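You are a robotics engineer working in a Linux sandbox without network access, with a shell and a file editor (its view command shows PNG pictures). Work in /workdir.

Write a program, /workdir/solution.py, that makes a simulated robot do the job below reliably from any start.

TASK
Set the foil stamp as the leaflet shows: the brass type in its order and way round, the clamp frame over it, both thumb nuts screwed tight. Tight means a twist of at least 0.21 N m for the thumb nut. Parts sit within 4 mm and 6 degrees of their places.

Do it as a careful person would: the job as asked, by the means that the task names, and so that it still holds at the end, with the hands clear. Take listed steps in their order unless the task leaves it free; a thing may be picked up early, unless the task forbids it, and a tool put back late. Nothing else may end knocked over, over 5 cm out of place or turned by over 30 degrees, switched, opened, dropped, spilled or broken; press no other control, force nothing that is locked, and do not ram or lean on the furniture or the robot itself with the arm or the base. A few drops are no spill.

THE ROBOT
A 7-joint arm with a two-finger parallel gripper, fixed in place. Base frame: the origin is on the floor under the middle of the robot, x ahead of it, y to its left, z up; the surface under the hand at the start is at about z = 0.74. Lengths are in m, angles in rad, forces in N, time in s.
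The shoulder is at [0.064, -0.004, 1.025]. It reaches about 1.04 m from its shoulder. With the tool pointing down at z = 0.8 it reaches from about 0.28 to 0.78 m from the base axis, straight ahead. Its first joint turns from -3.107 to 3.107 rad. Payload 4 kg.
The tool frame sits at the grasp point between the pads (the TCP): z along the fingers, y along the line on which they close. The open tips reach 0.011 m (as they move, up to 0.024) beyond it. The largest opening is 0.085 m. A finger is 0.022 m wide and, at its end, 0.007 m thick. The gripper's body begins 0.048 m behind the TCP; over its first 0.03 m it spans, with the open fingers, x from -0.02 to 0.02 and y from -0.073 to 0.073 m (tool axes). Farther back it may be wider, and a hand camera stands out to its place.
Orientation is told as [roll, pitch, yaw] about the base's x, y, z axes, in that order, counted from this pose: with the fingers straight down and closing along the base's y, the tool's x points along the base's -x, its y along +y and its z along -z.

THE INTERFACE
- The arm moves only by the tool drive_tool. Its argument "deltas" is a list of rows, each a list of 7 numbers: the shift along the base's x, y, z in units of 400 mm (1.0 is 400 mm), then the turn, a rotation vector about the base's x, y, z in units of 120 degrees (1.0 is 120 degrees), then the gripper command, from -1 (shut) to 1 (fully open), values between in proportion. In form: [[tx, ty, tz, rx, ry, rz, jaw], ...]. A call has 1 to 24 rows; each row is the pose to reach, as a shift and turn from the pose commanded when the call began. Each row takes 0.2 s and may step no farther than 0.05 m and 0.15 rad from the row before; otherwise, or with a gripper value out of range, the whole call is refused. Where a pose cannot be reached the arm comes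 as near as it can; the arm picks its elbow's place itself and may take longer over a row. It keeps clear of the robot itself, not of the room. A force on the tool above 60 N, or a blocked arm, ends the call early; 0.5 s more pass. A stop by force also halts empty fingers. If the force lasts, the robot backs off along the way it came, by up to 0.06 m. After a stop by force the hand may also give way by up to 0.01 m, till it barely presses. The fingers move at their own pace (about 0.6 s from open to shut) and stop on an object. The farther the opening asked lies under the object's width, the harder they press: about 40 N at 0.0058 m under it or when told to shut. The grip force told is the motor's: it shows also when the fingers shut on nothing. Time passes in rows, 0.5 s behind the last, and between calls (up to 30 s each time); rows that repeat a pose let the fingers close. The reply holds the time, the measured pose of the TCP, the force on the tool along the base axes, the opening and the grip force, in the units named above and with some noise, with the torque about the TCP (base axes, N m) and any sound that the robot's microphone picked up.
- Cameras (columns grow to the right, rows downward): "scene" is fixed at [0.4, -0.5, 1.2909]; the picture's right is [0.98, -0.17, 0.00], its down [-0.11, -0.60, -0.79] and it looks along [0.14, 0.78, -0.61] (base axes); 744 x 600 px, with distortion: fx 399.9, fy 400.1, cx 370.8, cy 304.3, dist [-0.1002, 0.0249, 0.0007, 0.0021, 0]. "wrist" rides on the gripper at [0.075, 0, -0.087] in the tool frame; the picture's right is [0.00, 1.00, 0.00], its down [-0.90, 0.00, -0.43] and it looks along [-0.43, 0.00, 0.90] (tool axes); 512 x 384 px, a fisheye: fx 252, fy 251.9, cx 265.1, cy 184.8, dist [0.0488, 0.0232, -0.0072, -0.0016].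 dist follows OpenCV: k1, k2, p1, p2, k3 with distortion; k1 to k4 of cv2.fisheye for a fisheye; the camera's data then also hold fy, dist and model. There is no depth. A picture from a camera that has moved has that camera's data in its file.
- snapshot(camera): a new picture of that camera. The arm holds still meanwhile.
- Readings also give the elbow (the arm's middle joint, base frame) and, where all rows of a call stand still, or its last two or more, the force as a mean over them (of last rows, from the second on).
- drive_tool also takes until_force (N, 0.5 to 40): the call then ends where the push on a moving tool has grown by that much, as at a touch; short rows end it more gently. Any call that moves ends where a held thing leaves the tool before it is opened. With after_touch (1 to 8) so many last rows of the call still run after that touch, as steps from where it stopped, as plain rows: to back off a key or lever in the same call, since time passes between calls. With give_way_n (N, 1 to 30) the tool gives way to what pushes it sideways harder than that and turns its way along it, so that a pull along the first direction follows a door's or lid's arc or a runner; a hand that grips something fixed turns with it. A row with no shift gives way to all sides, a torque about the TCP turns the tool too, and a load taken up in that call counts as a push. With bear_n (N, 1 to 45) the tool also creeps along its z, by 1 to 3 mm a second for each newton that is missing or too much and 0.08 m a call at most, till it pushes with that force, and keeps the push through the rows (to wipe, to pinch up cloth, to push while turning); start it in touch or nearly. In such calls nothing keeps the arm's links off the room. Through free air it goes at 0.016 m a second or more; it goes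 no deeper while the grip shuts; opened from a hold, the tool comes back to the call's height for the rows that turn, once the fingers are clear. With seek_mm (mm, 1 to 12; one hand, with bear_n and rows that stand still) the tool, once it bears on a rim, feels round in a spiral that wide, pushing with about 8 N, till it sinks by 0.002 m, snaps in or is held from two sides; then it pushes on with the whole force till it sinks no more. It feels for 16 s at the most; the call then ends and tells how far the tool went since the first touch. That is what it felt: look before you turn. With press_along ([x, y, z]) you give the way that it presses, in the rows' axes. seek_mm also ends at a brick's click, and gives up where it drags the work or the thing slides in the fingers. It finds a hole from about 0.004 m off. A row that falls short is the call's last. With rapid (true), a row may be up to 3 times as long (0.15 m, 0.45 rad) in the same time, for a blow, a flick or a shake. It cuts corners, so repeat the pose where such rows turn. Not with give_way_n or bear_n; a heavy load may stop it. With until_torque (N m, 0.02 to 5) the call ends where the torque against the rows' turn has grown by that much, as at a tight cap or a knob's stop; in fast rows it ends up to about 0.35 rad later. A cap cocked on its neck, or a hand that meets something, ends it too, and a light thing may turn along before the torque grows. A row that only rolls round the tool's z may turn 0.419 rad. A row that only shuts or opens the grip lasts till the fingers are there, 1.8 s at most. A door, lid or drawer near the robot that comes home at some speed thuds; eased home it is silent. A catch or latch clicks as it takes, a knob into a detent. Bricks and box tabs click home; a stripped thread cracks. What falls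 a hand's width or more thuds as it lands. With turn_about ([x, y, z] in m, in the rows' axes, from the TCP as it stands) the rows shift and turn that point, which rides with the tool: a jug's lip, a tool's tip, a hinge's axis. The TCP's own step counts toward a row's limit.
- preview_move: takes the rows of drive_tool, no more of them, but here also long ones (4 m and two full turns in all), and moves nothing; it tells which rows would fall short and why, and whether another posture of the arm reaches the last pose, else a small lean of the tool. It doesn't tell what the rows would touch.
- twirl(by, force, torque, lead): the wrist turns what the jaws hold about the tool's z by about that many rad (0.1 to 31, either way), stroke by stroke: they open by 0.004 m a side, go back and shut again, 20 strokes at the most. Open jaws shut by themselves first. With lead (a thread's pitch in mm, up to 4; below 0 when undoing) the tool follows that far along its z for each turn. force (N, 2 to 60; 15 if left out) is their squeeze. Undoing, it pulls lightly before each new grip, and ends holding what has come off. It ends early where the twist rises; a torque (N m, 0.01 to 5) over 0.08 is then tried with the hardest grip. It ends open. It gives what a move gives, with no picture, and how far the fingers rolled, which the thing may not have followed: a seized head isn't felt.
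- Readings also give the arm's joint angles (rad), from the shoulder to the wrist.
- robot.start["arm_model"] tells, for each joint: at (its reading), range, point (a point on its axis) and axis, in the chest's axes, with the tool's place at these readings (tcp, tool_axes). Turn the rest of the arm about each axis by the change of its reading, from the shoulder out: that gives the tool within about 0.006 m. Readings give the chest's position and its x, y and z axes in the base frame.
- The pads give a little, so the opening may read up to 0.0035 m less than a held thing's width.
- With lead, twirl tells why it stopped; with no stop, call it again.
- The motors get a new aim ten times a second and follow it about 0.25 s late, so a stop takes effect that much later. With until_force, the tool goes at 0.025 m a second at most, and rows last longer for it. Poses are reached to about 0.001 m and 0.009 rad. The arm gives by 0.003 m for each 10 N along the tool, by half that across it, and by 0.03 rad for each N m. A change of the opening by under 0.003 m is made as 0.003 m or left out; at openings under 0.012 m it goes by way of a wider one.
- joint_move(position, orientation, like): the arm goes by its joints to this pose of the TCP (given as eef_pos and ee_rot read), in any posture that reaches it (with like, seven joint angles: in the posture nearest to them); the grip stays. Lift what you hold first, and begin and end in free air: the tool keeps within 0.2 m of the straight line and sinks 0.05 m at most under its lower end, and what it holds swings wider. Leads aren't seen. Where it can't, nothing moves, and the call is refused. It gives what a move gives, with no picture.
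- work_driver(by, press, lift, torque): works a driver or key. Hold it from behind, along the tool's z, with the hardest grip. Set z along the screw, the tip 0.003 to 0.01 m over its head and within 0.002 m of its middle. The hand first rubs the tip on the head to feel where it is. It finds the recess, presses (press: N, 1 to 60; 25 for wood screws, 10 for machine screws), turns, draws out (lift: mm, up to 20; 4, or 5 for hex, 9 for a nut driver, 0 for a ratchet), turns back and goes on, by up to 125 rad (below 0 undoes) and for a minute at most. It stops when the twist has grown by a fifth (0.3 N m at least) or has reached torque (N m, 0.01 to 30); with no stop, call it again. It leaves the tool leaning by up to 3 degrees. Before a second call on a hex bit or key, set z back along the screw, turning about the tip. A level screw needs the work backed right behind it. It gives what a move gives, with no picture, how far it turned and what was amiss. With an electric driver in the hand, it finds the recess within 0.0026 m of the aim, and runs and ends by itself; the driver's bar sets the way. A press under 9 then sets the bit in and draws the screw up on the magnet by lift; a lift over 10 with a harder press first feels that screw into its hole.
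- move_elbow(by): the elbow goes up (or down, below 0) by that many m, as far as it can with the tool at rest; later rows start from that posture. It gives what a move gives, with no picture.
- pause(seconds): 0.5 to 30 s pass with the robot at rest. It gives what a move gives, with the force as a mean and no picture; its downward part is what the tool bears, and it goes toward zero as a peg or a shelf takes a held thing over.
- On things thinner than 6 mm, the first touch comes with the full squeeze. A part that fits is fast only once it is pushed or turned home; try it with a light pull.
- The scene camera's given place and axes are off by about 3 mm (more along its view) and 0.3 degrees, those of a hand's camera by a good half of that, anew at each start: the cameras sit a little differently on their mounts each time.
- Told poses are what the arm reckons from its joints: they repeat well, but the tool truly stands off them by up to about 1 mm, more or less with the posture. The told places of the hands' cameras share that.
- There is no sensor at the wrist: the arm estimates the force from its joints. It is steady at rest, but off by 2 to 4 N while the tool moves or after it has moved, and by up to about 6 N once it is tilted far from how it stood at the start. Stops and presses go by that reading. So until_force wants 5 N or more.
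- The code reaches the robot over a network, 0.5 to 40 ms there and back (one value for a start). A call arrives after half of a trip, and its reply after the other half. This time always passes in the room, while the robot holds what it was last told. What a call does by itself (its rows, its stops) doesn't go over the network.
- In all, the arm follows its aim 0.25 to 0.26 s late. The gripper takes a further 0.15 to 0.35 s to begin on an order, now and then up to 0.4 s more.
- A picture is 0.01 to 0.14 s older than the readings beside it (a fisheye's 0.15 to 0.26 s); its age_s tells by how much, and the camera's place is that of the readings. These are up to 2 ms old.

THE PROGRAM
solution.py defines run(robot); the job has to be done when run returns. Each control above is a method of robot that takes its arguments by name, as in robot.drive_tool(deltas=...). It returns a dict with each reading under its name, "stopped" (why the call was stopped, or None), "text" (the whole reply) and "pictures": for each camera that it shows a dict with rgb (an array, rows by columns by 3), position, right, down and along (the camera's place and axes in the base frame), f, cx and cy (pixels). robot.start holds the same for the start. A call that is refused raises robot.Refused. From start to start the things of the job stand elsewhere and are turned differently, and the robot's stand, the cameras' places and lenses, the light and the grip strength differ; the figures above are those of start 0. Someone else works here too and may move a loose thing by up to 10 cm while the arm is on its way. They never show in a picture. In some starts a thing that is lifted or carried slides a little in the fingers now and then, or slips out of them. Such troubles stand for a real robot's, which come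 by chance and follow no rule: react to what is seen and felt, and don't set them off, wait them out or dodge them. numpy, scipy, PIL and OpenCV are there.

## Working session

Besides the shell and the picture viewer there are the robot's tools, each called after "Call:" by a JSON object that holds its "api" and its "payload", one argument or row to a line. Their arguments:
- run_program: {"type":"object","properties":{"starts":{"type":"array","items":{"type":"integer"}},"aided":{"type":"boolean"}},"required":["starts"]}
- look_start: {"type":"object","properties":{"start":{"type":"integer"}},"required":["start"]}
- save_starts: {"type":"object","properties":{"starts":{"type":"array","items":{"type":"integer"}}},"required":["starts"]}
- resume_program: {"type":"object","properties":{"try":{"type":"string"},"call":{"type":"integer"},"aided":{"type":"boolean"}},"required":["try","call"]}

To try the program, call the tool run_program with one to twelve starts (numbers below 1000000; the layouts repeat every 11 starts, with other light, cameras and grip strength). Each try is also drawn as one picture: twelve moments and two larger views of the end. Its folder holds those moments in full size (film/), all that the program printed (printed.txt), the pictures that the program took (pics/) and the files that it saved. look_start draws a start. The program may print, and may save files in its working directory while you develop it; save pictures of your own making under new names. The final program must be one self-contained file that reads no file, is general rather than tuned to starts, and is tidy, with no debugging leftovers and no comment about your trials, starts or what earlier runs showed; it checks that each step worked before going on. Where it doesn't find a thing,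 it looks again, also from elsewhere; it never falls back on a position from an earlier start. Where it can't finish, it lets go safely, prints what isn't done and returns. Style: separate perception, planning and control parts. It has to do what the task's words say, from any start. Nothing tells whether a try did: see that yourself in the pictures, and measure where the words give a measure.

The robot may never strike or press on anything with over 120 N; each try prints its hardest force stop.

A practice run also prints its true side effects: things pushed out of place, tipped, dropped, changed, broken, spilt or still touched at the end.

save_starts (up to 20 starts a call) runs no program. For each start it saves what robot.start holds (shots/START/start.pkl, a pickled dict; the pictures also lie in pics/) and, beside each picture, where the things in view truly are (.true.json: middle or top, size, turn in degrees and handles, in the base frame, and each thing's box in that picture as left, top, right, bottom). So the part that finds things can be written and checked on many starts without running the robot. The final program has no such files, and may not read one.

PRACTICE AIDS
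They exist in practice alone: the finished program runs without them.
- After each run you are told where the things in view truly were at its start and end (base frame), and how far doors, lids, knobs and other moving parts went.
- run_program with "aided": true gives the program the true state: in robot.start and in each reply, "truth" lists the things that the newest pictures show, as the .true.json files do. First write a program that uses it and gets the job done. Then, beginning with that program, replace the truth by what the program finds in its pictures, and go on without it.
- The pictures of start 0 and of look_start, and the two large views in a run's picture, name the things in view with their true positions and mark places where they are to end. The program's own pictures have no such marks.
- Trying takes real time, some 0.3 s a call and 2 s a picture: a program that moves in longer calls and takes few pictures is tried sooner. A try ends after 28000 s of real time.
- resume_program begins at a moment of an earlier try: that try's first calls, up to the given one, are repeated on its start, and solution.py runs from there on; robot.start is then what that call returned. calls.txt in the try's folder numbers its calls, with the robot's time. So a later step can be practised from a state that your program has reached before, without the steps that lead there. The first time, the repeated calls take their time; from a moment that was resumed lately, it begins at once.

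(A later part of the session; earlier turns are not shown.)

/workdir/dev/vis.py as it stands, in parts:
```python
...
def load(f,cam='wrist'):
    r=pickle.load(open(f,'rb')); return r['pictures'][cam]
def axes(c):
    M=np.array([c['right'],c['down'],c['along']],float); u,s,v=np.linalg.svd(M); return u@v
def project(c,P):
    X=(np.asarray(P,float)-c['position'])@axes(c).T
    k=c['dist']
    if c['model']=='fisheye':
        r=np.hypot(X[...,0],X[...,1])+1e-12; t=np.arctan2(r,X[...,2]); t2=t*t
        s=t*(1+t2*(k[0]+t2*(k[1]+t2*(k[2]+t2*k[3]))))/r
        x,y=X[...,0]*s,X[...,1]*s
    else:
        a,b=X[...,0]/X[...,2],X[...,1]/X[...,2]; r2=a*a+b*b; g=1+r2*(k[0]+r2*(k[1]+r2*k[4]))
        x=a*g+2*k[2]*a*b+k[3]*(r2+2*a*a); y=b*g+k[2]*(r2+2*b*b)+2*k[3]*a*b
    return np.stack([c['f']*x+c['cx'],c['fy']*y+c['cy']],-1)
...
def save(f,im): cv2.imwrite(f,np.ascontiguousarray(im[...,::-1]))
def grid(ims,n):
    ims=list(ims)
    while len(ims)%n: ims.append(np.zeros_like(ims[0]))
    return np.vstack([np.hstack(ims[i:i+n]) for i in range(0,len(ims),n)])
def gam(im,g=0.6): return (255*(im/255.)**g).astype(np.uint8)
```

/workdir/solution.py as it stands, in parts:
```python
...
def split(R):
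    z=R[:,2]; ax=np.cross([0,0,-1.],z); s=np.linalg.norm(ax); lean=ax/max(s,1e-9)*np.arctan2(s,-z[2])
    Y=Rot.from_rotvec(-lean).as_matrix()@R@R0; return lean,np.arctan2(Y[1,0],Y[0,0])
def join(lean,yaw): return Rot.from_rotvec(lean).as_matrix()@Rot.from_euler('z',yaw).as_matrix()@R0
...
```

View /tmp/a1.png

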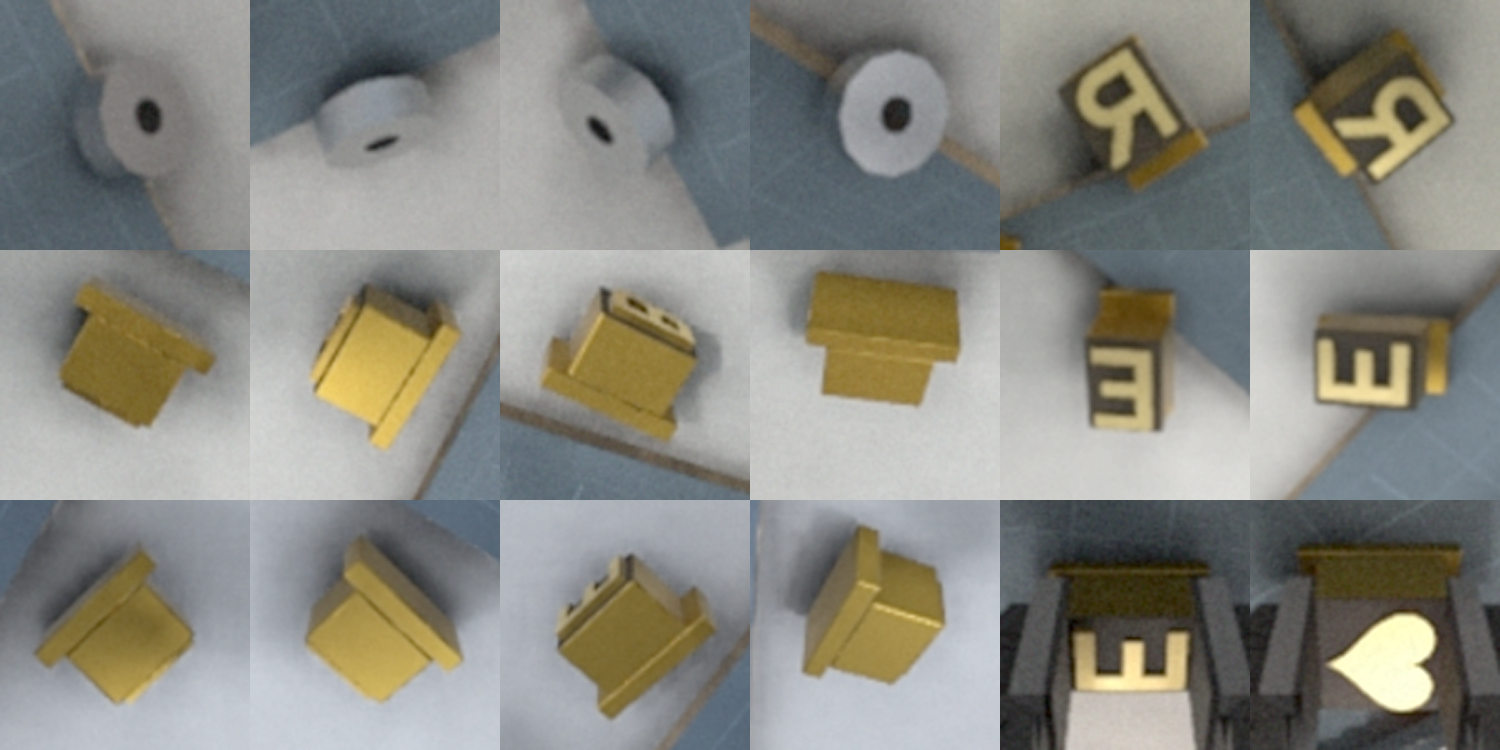

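```bash
mkdir -p /workdir/src; cd /workdir; cat > src/10_geometry.py <<'EOF'
"""Set the foil stamp: seven brass types in the holder, the clamp frame over them, two thumb nuts tight.

The file has five parts: geometry, models of the things, perception, planning and control. The job itself
comes last. Lengths are in metres, angles in radians.
"""
import itertools
from dataclasses import dataclass, field

import cv2
import numpy as np
from scipy import ndimage
from scipy.spatial.transform import Rotation

# ======================================================================================================
# Geometry
# ======================================================================================================

X, Y, Z = np.eye(3)
TAU = 2 * np.pi
TOOL_DOWN = np.diag([-1.0, 1.0, -1.0])


def norm(v):
    return np.linalg.norm(v, axis=-1)


def unit(v):
    return v / (norm(v)[..., None] + 1e-12)


def turn(vector):
    """Rotation matrix of a rotation vector."""
    return cv2.Rodrigues(np.array(vector, float))[0]


def turn_vector(matrix):
    return Rotation.from_matrix(matrix).as_rotvec()


def turn_onto(a, b):
    """Rotation vector of the shortest turn that takes direction a to direction b."""
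    axis = np.cross(a, b)
    return unit(axis) * np.arctan2(norm(axis), np.dot(a, b))


def angle_between(a, b):
    return float(np.arccos(np.clip(np.dot(unit(a), unit(b)), -1, 1)))


def heading(angle):
    return np.array([np.cos(angle), np.sin(angle), 0.0])


def wrap(angle):
    return (angle + np.pi) % TAU - np.pi


class Pose:
    """A rigid transform. `a @ b` chains two; calling one maps points."""

    def __init__(self, p=(0, 0, 0), R=np.eye(3)):
        self.p, self.R = np.array(p, float), np.array(R, float)

    def __matmul__(self, other):
        return Pose(self(other.p), self.R @ other.R)

    def __call__(self, points):
        return np.asarray(points, float) @ self.R.T + self.p

    def local(self, points):
        return (np.asarray(points, float) - self.p) @ self.R

    def inverse(self):
        return Pose(-self.p @ self.R, self.R.T)

    def shifted(self, shift):
        return Pose(self.p + shift, self.R)

    def stepped(self, step):
        """Moved by a shift and a rotation vector, both in its own axes."""
        return self @ Pose(step[:3], turn(step[3:]))

    def step_to(self, other):
        relative = self.inverse() @ other
        return np.r_[relative.p, turn_vector(relative.R)]

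    def levelled(self):
        return Pose(self.p, turn(turn_onto(self.R[:, 2], Z)) @ self.R)

    @property
    def tilt(self):
        return angle_between(self.R[:, 2], Z)

    @property
    def yaw(self):
        level = self.levelled().R
        return float(np.arctan2(level[1, 0], level[0, 0]))


def flat_pose(p, yaw):
    return Pose(p, turn(Z * yaw))


def box(half_x, half_y, low, high, x=0.0, y=0.0):
    """An axis-aligned box as its two extreme corners."""
    return np.array([[x - half_x, y - half_y, low], [x + half_x, y + half_y, high]])


def box_edge_points(one_box, spacing):
    """Points along the twelve edges of a box."""
    counts = np.ceil((one_box[1] - one_box[0]) / spacing).astype(int) + 1
    index = np.indices(counts).reshape(3, -1).T
    index = index[((index == 0) | (index == counts - 1)).sum(axis=1) >= 2]
    return one_box[0] + index / (counts - 1) * (one_box[1] - one_box[0])


def box_distance(points, boxes):
    """Distance of each point from the nearest box, below zero inside."""
    nearest = np.full(len(points), np.inf)
    for low, high in boxes:
        out = np.maximum(low - points, points - high)
        nearest = np.minimum(nearest, norm(np.maximum(out, 0)) + np.minimum(out.max(axis=1), 0))
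    return nearest


def hidden(points, eye, boxes, grow=-1e-4):
    """Whether the line from each point to the eye passes through one of the boxes."""
    way = eye - points
    way = 1 / np.where(np.abs(way) < 1e-9, 1e-9, way)
    result = np.zeros(len(points), bool)
    for low, high in boxes:
        a, b = (low - grow - points) * way, (high + grow - points) * way
        enter, leave = np.minimum(a, b).max(axis=1), np.maximum(a, b).min(axis=1)
        result |= (enter < leave) & (leave > 0) & (enter < 1)
    return result


EOF
cat > src/20_models.py <<'EOF'
# ======================================================================================================
# Models of the things and of the hand
# ======================================================================================================

TABLE_Z = 0.74
MAT_SIZE = (0.70, 0.30, 0.008)

# A type's own axes: origin under its foot, x along the row, y towards the letter's top, z out of its face.
# The leaflet sets the types from the holder's +x end on, with the red stripe on the holder's -y side.
WORD = ("B", "A", "K", "E", "R", "Y", "heart")
TYPE_WIDTH = {"B": 0.0195, "A": 0.0256, "K": 0.0224, "E": 0.0180, "R": 0.0207, "Y": 0.0237, "heart": 0.0266}
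FLANGE_LENGTH, FLANGE_HEIGHT = 0.033, 0.004
BODY_LENGTH, BODY_HEIGHT, TYPE_HEIGHT = 0.024, 0.022, 0.024

# Outlines of the mirrored letters as x, y pairs in tenths of a millimetre; later rings are counters.
#GLYPHS

HOLDER_SIZE = (0.280, 0.060, 0.012)
POCKET_LENGTH, POCKET_WIDTH, POCKET_FLOOR = 0.160, 0.0344, 0.008
STUD_X, STUD_RADIUS, STUD_TOP = 0.120, 0.004, 0.030
FRAME_SIZE = (0.272, 0.048, 0.005)
WINDOW_LENGTH, WINDOW_WIDTH, FRAME_HOLE_RADIUS = 0.163, 0.027, 0.0046
NUT_RADIUS, NUT_HOLE_RADIUS, NUT_HEIGHT = 0.0138, 0.0042, 0.012

MAX_OPENING, FINGER_HALF_WIDTH = 0.085, 0.011


class Shape:
    """A rigid thing: boxes that fill it, and points on its edges with the edges' directions."""

    def __init__(self, boxes, edges, marking=()):
        self.boxes = np.array(boxes)
        lines = list(edges) + list(marking)
        self.points = np.vstack([points for points, _ in lines])
        self.tangents = np.vstack([tangents for _, tangents in lines])
        # A marking lies on a face that looks along z, with its brighter side to the left of its edges.
        self.is_marking = np.arange(len(self.points)) >= sum(len(points) for points, _ in edges)
        self.hull = np.vstack([box_edge_points(one, 0.006) for one in self.boxes])
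        self.centre = (self.hull.min(axis=0) + self.hull.max(axis=0)) / 2


def line(a, b, spacing, inset=0.0015):
    a, b = np.array(a, float), np.array(b, float)
    length = norm(b - a)
    count = max(1, round((length - 2 * inset) / spacing))
    along = length / 2 + (np.arange(count) - (count - 1) / 2) * spacing
    return a + along[:, None] * unit(b - a), np.tile(unit(b - a), (count, 1))


def rectangle(length, width, z, spacing):
    corners = [(length / 2 * i, width / 2 * j, z) for i, j in ((1, 1), (-1, 1), (-1, -1), (1, -1))]
    return [line(corners[i - 1], corners[i], spacing if i % 2 else min(spacing, width / 9)) for i in range(4)]


def circle(x, z, radius, count):
    ways = np.array([heading(TAU * i / count) for i in range(count)])
    return ways * radius + (x, 0, z), np.cross(Z, ways)


def rim_boxes(size, length, width, low):
    """Four boxes round a rectangular opening."""
    side, end = (size[1] - width) / 4, (size[0] - length) / 4
    return ([box(size[0] / 2, side, low, size[2], y=s * (width / 2 + side)) for s in (-1, 1)]
            + [box(end, size[1] / 2, low, size[2], x=s * (length / 2 + end)) for s in (-1, 1)])


def glyph_rings(letter):
    return [np.array(ring.split(), float).reshape(-1, 2) * 1e-4 for ring in GLYPHS[letter]]


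def glyph_covers(letter, points):
    """How much of each point of the type's face the letter covers, from 0 to 1, with a soft edge."""
    depth = [[cv2.pointPolygonTest((ring * 1e3).astype(np.float32), (1e3 * x, 1e3 * y), True) for x, y in points]
             for ring in glyph_rings(letter)]
    depth = np.min([depth[0]] + [np.negative(counter) for counter in depth[1:]], axis=0)
    return np.clip(0.5 + depth / 1.4, 0, 1)


def type_shape(width, letter=None):
    w, flange, body = width / 2, FLANGE_LENGTH / 2, BODY_LENGTH / 2
    edges = rectangle(width, BODY_LENGTH, BODY_HEIGHT, 0.002) + rectangle(width, FLANGE_LENGTH, 0, 0.002)
    for s in (-1, 1):
        edges.append(line((-w, s * flange, FLANGE_HEIGHT), (w, s * flange, FLANGE_HEIGHT), 0.003))
        for x in (-w, w):
            edges += [line((x, s * body, FLANGE_HEIGHT), (x, s * body, BODY_HEIGHT), 0.002),
                      line((x, s * body, FLANGE_HEIGHT), (x, s * flange, FLANGE_HEIGHT), 0.0015, 0.0008),
                      line((x, s * flange, 0), (x, s * flange, FLANGE_HEIGHT), 0.0015, 0.0008)]
    marking = [line((*ring[i - 1], TYPE_HEIGHT), (*ring[i], TYPE_HEIGHT), 0.0012, 0.0005)
               for ring in (glyph_rings(letter) if letter else []) for i in range(len(ring))]
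    return Shape([box(w, flange, 0, FLANGE_HEIGHT), box(w, body, 0, BODY_HEIGHT)], edges, marking)


def nut_shape():
    slabs = [box(NUT_RADIUS * np.cos(a), NUT_RADIUS * np.sin(a), 0, NUT_HEIGHT) for a in np.radians([15, 35, 55, 75])]
    rims = [circle(0, z, NUT_RADIUS, 36) for z in (0, NUT_HEIGHT)]
    hole, along = circle(0, NUT_HEIGHT, NUT_HOLE_RADIUS, 24)
    return Shape(slabs, rims, [(hole, -along)])


TYPES = {letter: type_shape(width, letter) for letter, width in TYPE_WIDTH.items()}
NUT = nut_shape()
MAT = Shape([box(MAT_SIZE[0] / 2, MAT_SIZE[1] / 2, -MAT_SIZE[2], 0)], rectangle(*MAT_SIZE[:2], 0, 0.012))
HOLDER = Shape(
    [box(HOLDER_SIZE[0] / 2, HOLDER_SIZE[1] / 2, 0, POCKET_FLOOR)]
    + rim_boxes(HOLDER_SIZE, POCKET_LENGTH, POCKET_WIDTH, 0)
    + [box(STUD_RADIUS, STUD_RADIUS, 0, STUD_TOP, x=s * STUD_X) for s in (-1, 1)],
    rectangle(*HOLDER_SIZE, 0.005) + rectangle(POCKET_LENGTH, POCKET_WIDTH, HOLDER_SIZE[2], 0.005))
FRAME = Shape(
    rim_boxes(FRAME_SIZE, WINDOW_LENGTH, WINDOW_WIDTH, 0),
    [edge for z in (0, FRAME_SIZE[2])
     for edge in rectangle(*FRAME_SIZE[:2], z, 0.005) + rectangle(WINDOW_LENGTH, WINDOW_WIDTH, z, 0.005)]
    + [circle(s * STUD_X, FRAME_SIZE[2], FRAME_HOLE_RADIUS, 14) for s in (-1, 1)])


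def tip_reach(opening):
    """How far the finger tips stand beyond the TCP."""
    return float(np.interp(opening, [0, 0.024, 0.036, 0.048, 0.060, 0.085],
                           [0.0235, 0.0232, 0.0222, 0.0206, 0.0181, 0.0118]))


def finger_boxes(opening):
    """Fingers, links and palm in the tool frame."""
    tip, pad = tip_reach(opening), opening / 2
    boxes = [box(0.02, 0.073, -0.100, -0.048)]
    for s in (-1, 1):
        boxes += [box(FINGER_HALF_WIDTH, 0.0037, tip - 0.038, tip, y=s * (pad + 0.0037)),
                  box(FINGER_HALF_WIDTH, 0.0065, tip - 0.038, tip - 0.017, y=s * (pad + 0.0065)),
                  box(0.0195, 0.017, -0.048, tip - 0.037, y=s * (pad + 0.014))]
    return boxes


def hand_boxes(opening):
    """The whole hand with its wrist, its camera and the other fittings."""
    return finger_boxes(opening) + [box(0.040, 0.040, -0.30, -0.095), box(0.020, 0.016, -0.115, -0.080, x=0.080),
                                    box(0.013, 0.022, -0.120, -0.080, x=-0.043),
                                    box(0.024, 0.047, -0.165, -0.133, x=0.060)]


EOF
cat > src/30_camera.py <<'EOF'
# ======================================================================================================
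# Perception
# ======================================================================================================

class HandCamera:
    """Where the hand's camera sits: as the robot tells it, and the correction found by calibration."""

    def __init__(self):
        self.correction = Pose()
        self.mounts = []

    def picture(self, data, tool, opening):
        u, _, vt = np.linalg.svd(np.array([data["right"], data["down"], data["along"]], float).T)
        told = Pose(data["position"], u @ vt)
        self.mounts.append(tool.inverse() @ told)
        first = self.mounts[0]
        mount = first.stepped(np.median([first.step_to(other) for other in self.mounts], axis=0))
        return Picture(data, told, told @ mount.inverse(), opening, self)

    @property
    def mount(self):
        return self.mounts[0] @ self.correction


class Picture:
    """One fisheye picture, with the places of camera and tool at which it was taken."""

    def __init__(self, data, told, tool, opening, camera):
        self.told, self.tool, self.opening, self.camera = told, tool, opening, camera
        self.focal = np.array([data["f"], data.get("fy", data["f"])])
        self.centre = np.array([data["cx"], data["cy"]])
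        self.dist = np.array(data["dist"], float)
        self.rgb = np.asarray(data["rgb"], np.float32)
        self.grey = self.rgb @ np.float32([0.45, 0.45, 0.1])
        self.logs = np.log(cv2.GaussianBlur(self.rgb, (0, 0), 0.9) + 6)

    @property
    def pose(self):
        return self.told @ self.camera.correction

    @property
    def eye(self):
        return self.pose.p

    def project(self, points):
        local = self.pose.local(points)
        radius = norm(local[..., :2]) + 1e-12
        angle = np.arctan2(radius, local[..., 2])
        bent = angle * np.polyval(np.r_[self.dist[3::-1], 1], np.minimum(angle, 1.5) ** 2)
        return local[..., :2] * (bent / radius)[..., None] * self.focal + self.centre

    def sees(self, points, grow=0.002):
        """Whether each point is in the picture and not behind the fingers."""
        pixels = self.project(points)
        size = np.array(self.rgb.shape[1::-1])
        seen = ((pixels > 3) & (pixels < size - 4)).all(axis=1) & (norm(pixels - self.centre) < 0.535 * size[0])
        seen[seen] = ~hidden(self.tool.local(points[seen]), self.tool.local(self.eye),
                             finger_boxes(self.opening), grow)
        return seen

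    def sample(self, image, points):
        """Values of an image of this picture at a two-dimensional array of points."""
        return cv2.remap(image, self.project(points).astype(np.float32), None, cv2.INTER_LINEAR)


def plane_grid(pose, half_x, half_y, spacing):
    """Points on the x-y plane of a pose; columns run along its x, rows along its y."""
    xs, ys = (np.arange(-round(half / spacing), round(half / spacing) + 1) * spacing for half in (half_x, half_y))
    return pose(np.stack([*np.meshgrid(xs, ys), np.zeros((len(ys), len(xs)))], axis=-1))


# ---- Fitting a shape's edges to pictures -------------------------------------------------------------

@dataclass
class EdgeMatch:
    """Edge points found in a picture: pixels moved per metre of shift, and pixels to the seen edge."""
    points: np.ndarray
    slopes: np.ndarray
    offsets: np.ndarray
    weights: np.ndarray
    expected: int


def match_edges(picture, shape, pose, reach, cover=()):
    """Look across each visible edge, up to `reach` pixels, for the step in colour."""
    eye = pose.local(picture.eye)
    facing = unit(eye - shape.points)[:, 2] > 0.2
    points = pose(shape.points)
    visible = np.where(shape.is_marking, facing, ~hidden(shape.points, eye, shape.boxes)) & picture.sees(points, 0.0007)
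    for other in cover:
        visible &= ~hidden(other.pose.local(points), other.pose.local(picture.eye), other.shape.boxes, 0.001)
    points, marking = points[visible], shape.is_marking[visible]
    if not len(points):
        return EdgeMatch(points, points, np.zeros(0), np.zeros(0), 0)
    pixels = picture.project(points)
    motion = np.stack([(picture.project(points + 1e-5 * axis) - pixels) / 1e-5 for axis in (X, Y, Z)], axis=2)
    along = unit(np.einsum("nij,nj->ni", motion, shape.tangents[visible] @ pose.R.T))
    across = np.c_[along[:, 1], -along[:, 0]]

    steps = np.arange(-reach - 2, reach + 2.01, 0.25)
    lines = pixels[:, None] + steps[None, :, None] * across[:, None]
    profile = np.mean([cv2.remap(picture.rgb, (lines + side * along[:, None]).astype(np.float32), None, cv2.INTER_CUBIC)
                       for side in (-0.8, 0, 0.8)], axis=0)
    change = 4 * ndimage.gaussian_filter1d(profile, 2.5, axis=1, order=1)
    strength = np.where(marking[:, None], change.sum(axis=2) / np.sqrt(3), norm(change))
    inner = strength[:, 1:-1]
    peaks = (inner >= strength[:, :-2]) & (inner > strength[:, 2:]) & (np.abs(steps[1:-1]) <= reach)
    merit = peaks * np.sqrt(np.maximum(inner, 0)) * np.exp(-0.5 * (steps[1:-1] / (0.8 * reach)) ** 2)
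    rows, best = np.arange(len(points)), merit.argmax(axis=1) + 1
    before, peak, after = (strength[rows, best + i] for i in (-1, 0, 1))
    offsets = steps[best] + 0.125 * (before - after) / np.minimum(before - 2 * peak + after, -1e-6)
    found = (merit.max(axis=1) > 0) & (peak > 2.5)
    weights = np.clip(peak / 9, 0, 1) * np.where(marking, 2.0, 1.0)
    return EdgeMatch(points[found], np.einsum("ni,nij->nj", across, motion)[found], offsets[found], weights[found],
                     len(points))


def pose_jacobian(match, pose):
    slopes = match.slopes @ pose.R
    return np.c_[slopes, np.cross(pose.local(match.points), slopes)]


def robust_step(jacobian, offsets, weights, scale, stiffness, pull):
    """The step that best explains the offsets, outliers aside, against springs that draw it towards `pull`."""
    step = np.zeros(jacobian.shape[1])
    for width in (4 * scale, 2 * scale, scale, scale, scale):
        weighted = jacobian.T * (weights / (1 + ((offsets - jacobian @ step) / width) ** 2))
        step = np.linalg.solve(weighted @ jacobian + np.diag(stiffness), weighted @ offsets + stiffness * pull)
    return step


FREE = (0.01, 0.01, 0.01, 0.5, 0.5, 0.5)
LEVEL = (0.01, 0.01, 0.01, 1e-5, 1e-5, 0.5)
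ON_PLANE = (0.01, 0.01, 1e-6, 1e-5, 1e-5, 0.5)


def refine(shape, pose, pictures, reaches=(4, 3, 2, 1.5), slack=FREE, cover=()):
    """Fit a pose to the pictures. `slack` is how freely it moves along and about each of its own axes."""
    start = pose
    for reach in reaches:
        matches = [match_edges(picture, shape, pose, reach, cover) for picture in pictures]
        pose = pose.stepped(robust_step(
            np.vstack([pose_jacobian(match, pose) for match in matches]),
            np.concatenate([match.offsets for match in matches]), np.concatenate([match.weights for match in matches]),
            max(0.4, reach / 5), 1 / np.square(slack), pose.step_to(start)))
    return pose


def edge_support(shape, pose, pictures, cover=()):
    """The share of the visible edge points that lie on an edge in the pictures."""
    matches = [match_edges(picture, shape, pose, 2, cover) for picture in pictures]
    on_edge = sum((np.minimum(m.weights, 1) * np.exp(-0.5 * (m.offsets / 0.9) ** 2)).sum() for m in matches)
    return on_edge / max(sum(match.expected for match in matches), 30)


def calibrate(camera, things, pictures, reaches):
    """Fit the camera's correction together with the places of things that lie level."""
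    slack = np.r_[[0.003] * 3, [0.002] * 3, np.tile(LEVEL, len(things))]
    for reach in reaches:
        blocks, matches = [], []
        for picture, (i, thing) in itertools.product(pictures, enumerate(things)):
            match = match_edges(picture, thing.shape, thing.pose, reach)
            block = np.zeros((len(match.points), len(slack)))
            block[:, :6] = -pose_jacobian(match, picture.pose)
            block[:, 6 * i + 6:6 * i + 12] = pose_jacobian(match, thing.pose)
            blocks.append(block)
            matches.append(match)
        step = robust_step(np.vstack(blocks), np.concatenate([match.offsets for match in matches]),
                           0.1 * np.concatenate([match.weights for match in matches]), max(0.5, reach / 5),
                           1 / slack ** 2, np.r_[camera.correction.step_to(Pose()), np.zeros(6 * len(things))])
        camera.correction = camera.correction.stepped(step[:6])
        for i, thing in enumerate(things):
            thing.pose = thing.pose.stepped(step[6 * i + 6:6 * i + 12]).levelled()


EOF
cat > dev/build.sh <<'EOF'
#!/bin/bash
cd /workdir
python3 - "$@" <<'PY'
import glob,sys
s=''.join(open(f).read() for f in sorted(glob.glob('src/[0-9]*.py')))
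s=s.replace('#GLYPHS\n',open('src/glyphs.txt').read())
open('dev/sol.py','w').write(s)
if len(sys.argv)>1:
    extra=''.join(open(f).read() for f in sys.argv[1:] if f!='final')
    open('solution.py','w').write(s+extra)
PY
EOF
chmod +x dev/build.sh
echo 'GLYPHS = {k: ["0 0 10 0 10 10"] for k in WORD}' > src/glyphs.txt; dev/build.sh
cat > dev/off.py <<'EOF'
import pickle, numpy as np, cv2, time, os, glob
import sol
from sol import *
import vis
np.set_printoptions(suppress=True,precision=2,linewidth=170)
s_,c_=0.4303,0.9027
MOUNT=Pose([0.075,0.0001,-0.0876],np.array([[0,1,0],[-c_,0,-s_],[-s_,0,c_]]).T)
def pic(cam,f,opening=0.085):
    d=vis.load(f); told=Pose(d['position'],vis.axes(d).T)
    return cam.picture(d,told@MOUNT.inverse(),opening)
class T:
    def __init__(s,shape,pose): s.shape,s.pose=shape,pose
def overlay(p,shape,pose,half=50,zoom=2.5,at=None):
    c=p.project(pose(shape.centre) if at is None else at); o=np.round(c).astype(int)-half
    im=cv2.copyMakeBorder(p.rgb,400,400,400,400,0); o=np.clip(o,-390,600); im=im[o[1]+400:o[1]+400+2*half,o[0]+400:o[0]+400+2*half]
    im=vis.gam(np.clip(cv2.resize(im,None,fx=zoom,fy=zoom,interpolation=cv2.INTER_CUBIC),0,255),0.7).copy()
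    m=match_edges(p,shape,pose,3)
    for q in ((p.project(m.points)-o+0.5)*zoom-0.5):
        x,y=int(round(q[0])),int(round(q[1]))
        if 0<=x<im.shape[1]-1 and 0<=y<im.shape[0]-1: im[y:y+2,x:x+2]=(255,0,0)
    return im
EOF
cat > dev/g1.py <<'EOF'
from off import *
os.chdir('runs/005_start19')
cam=HandCamera(); ps=[pic(cam,f'h{i}.pkl') for i in range(8)]+[pic(cam,f't_{n}{i}.pkl') for n in('heart','a') for i in range(3)]
H=T(HOLDER,flat_pose([.642,0,.748],-np.pi/2)); F=T(FRAME,flat_pose([.537,0,.756],-np.pi/2))
t=time.time(); calibrate(cam,[H,F],ps,(12,8,5,3,2,2)); print(time.time()-t,Pose().step_to(cam.correction)*1e3,H.pose.p*1e3,H.pose.yaw,F.pose.p*1e3)
TR={'heart':([.708,.058,.748],147),'Y':([.676,.383,.74],125),'R':([.58,-.222,.748],-40),'E':([.488,.207,.748],-174),'K':([.704,-.237,.748],89),'A':([.735,-.017,.748],145),'B':([.602,.334,.748],106)}
ims=[];txt='GLYPHS = {\n'
import textwrap
for k in WORD:
    p,yaw=TR[k]; sh=type_shape(TYPE_WIDTH[k]-0.0003); ps=[pic(cam,f't_{k.lower()}{i}.pkl') for i in range(3)]
    pose=refine(sh,flat_pose(p,np.radians(yaw)),ps,(4,3,2,2),LEVEL); acc=[]
    for q in ps:
        if not q.sees(pose(sh.points)).all(): continue
        po=refine(sh,pose,[q],(2,2),ON_PLANE)
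        g=plane_grid(po@Pose([0,0,TYPE_HEIGHT]),.014,.014,.00005); im=cv2.remap(q.grey,q.project(g).astype(np.float32),None,cv2.INTER_CUBIC)
        inner=im[100:-100,130:-130]; lo,hi=np.percentile(inner,[10,90]); m=(im-lo)/(hi-lo)
        acc.append(np.clip(m,0,1.1))
    ref=acc[0]; al=[ref]; W=int((TYPE_WIDTH[k]/2-.0012)/.00005); mask=np.zeros_like(ref); mask[280-222:280+223,280-W:281+W]=1
    sh_=[]
    for m in acc[1:]:
        r=cv2.matchTemplate(m*1,ref[70:-70,290-W:271+W],cv2.TM_CCOEFF_NORMED); j,i=np.unravel_index(r.argmax(),r.shape); d=(70-j,290-W-i); sh_.append(d); al.append(ndimage.shift(m,d,order=1))
    m=np.median(al,axis=0)*mask; b=(m>0.5).astype(np.uint8); lab,n=ndimage.label(b); b=(lab==1+np.argmax(np.bincount(lab.ravel())[1:])).astype(np.uint8)
    cs,h=cv2.findContours(b,cv2.RETR_CCOMP,cv2.CHAIN_APPROX_NONE); cs=sorted([c for c in cs if cv2.contourArea(c)>400],key=cv2.contourArea,reverse=True)
    lo,hi=cs[0][:,0].min(0),cs[0][:,0].max(0); c0=(lo+hi)/2
    print(k,pose.p*1e3,np.degrees(pose.yaw).round(1),'size',(hi-lo)*.05,'centre',(c0-280-np.sum(sh_,0)[::-1]/len(al))*.05,len(al))
    im=cv2.cvtColor((np.clip(m,0,1)*200).astype(np.uint8),cv2.COLOR_GRAY2RGB); rings=[]
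    for i,c in enumerate(cs):
        a=cv2.approxPolyDP(c,6,True)[:,0]; cv2.polylines(im,[a],True,(255,0,0),2)
        if (cv2.contourArea(a,True)>0)!=(i==0): a=a[::-1]
        rings.append(' '.join(f'{int(round(v))}' for v in ((a-c0)/2).ravel()))
    txt+=f'    "{k}": (\n'+''.join('        "'+' "\n        "'.join(textwrap.wrap(r,104))+'",\n' for r in rings)+'    ),\n'
    ims.append(cv2.resize(im,None,fx=.38,fy=.38,interpolation=cv2.INTER_AREA))
open('/workdir/src/glyphs.txt','w').write(txt+'}\n'); print(txt)
vis.save('/tmp/a1.png',vis.grid(ims,7))
EOF
./py dev/g1.py
```

```text
0.5720212459564209 [-0.95  1.45  3.73 -0.71  1.1  -4.14] [641.93   0.46 748.89] -1.5703527033731715 [537.06   0.56 756.06]Traceback (most recent call last):
  File "/workdir/dev/g1.py", line 21, in <module>
    r=cv2.matchTemplate(m*1,ref[70:-70,290-W:271+W],cv2.TM_CCOEFF_NORMED); j,i=np.unravel_index(r.argmax(),r.shape); d=(70-j,290-W-i); sh_.append(d); al.append(ndimage.shift(m,d,order=1))
cv2.error: OpenCV(4.12.0) /io/opencv/modules/imgproc/src/templmatch.cpp:1168: error: (-215:Assertion failed) (depth == CV_8U || depth == CV_32F) && type == _templ.type() && _img.dims() <= 2 in function 'matchTemplate'
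```

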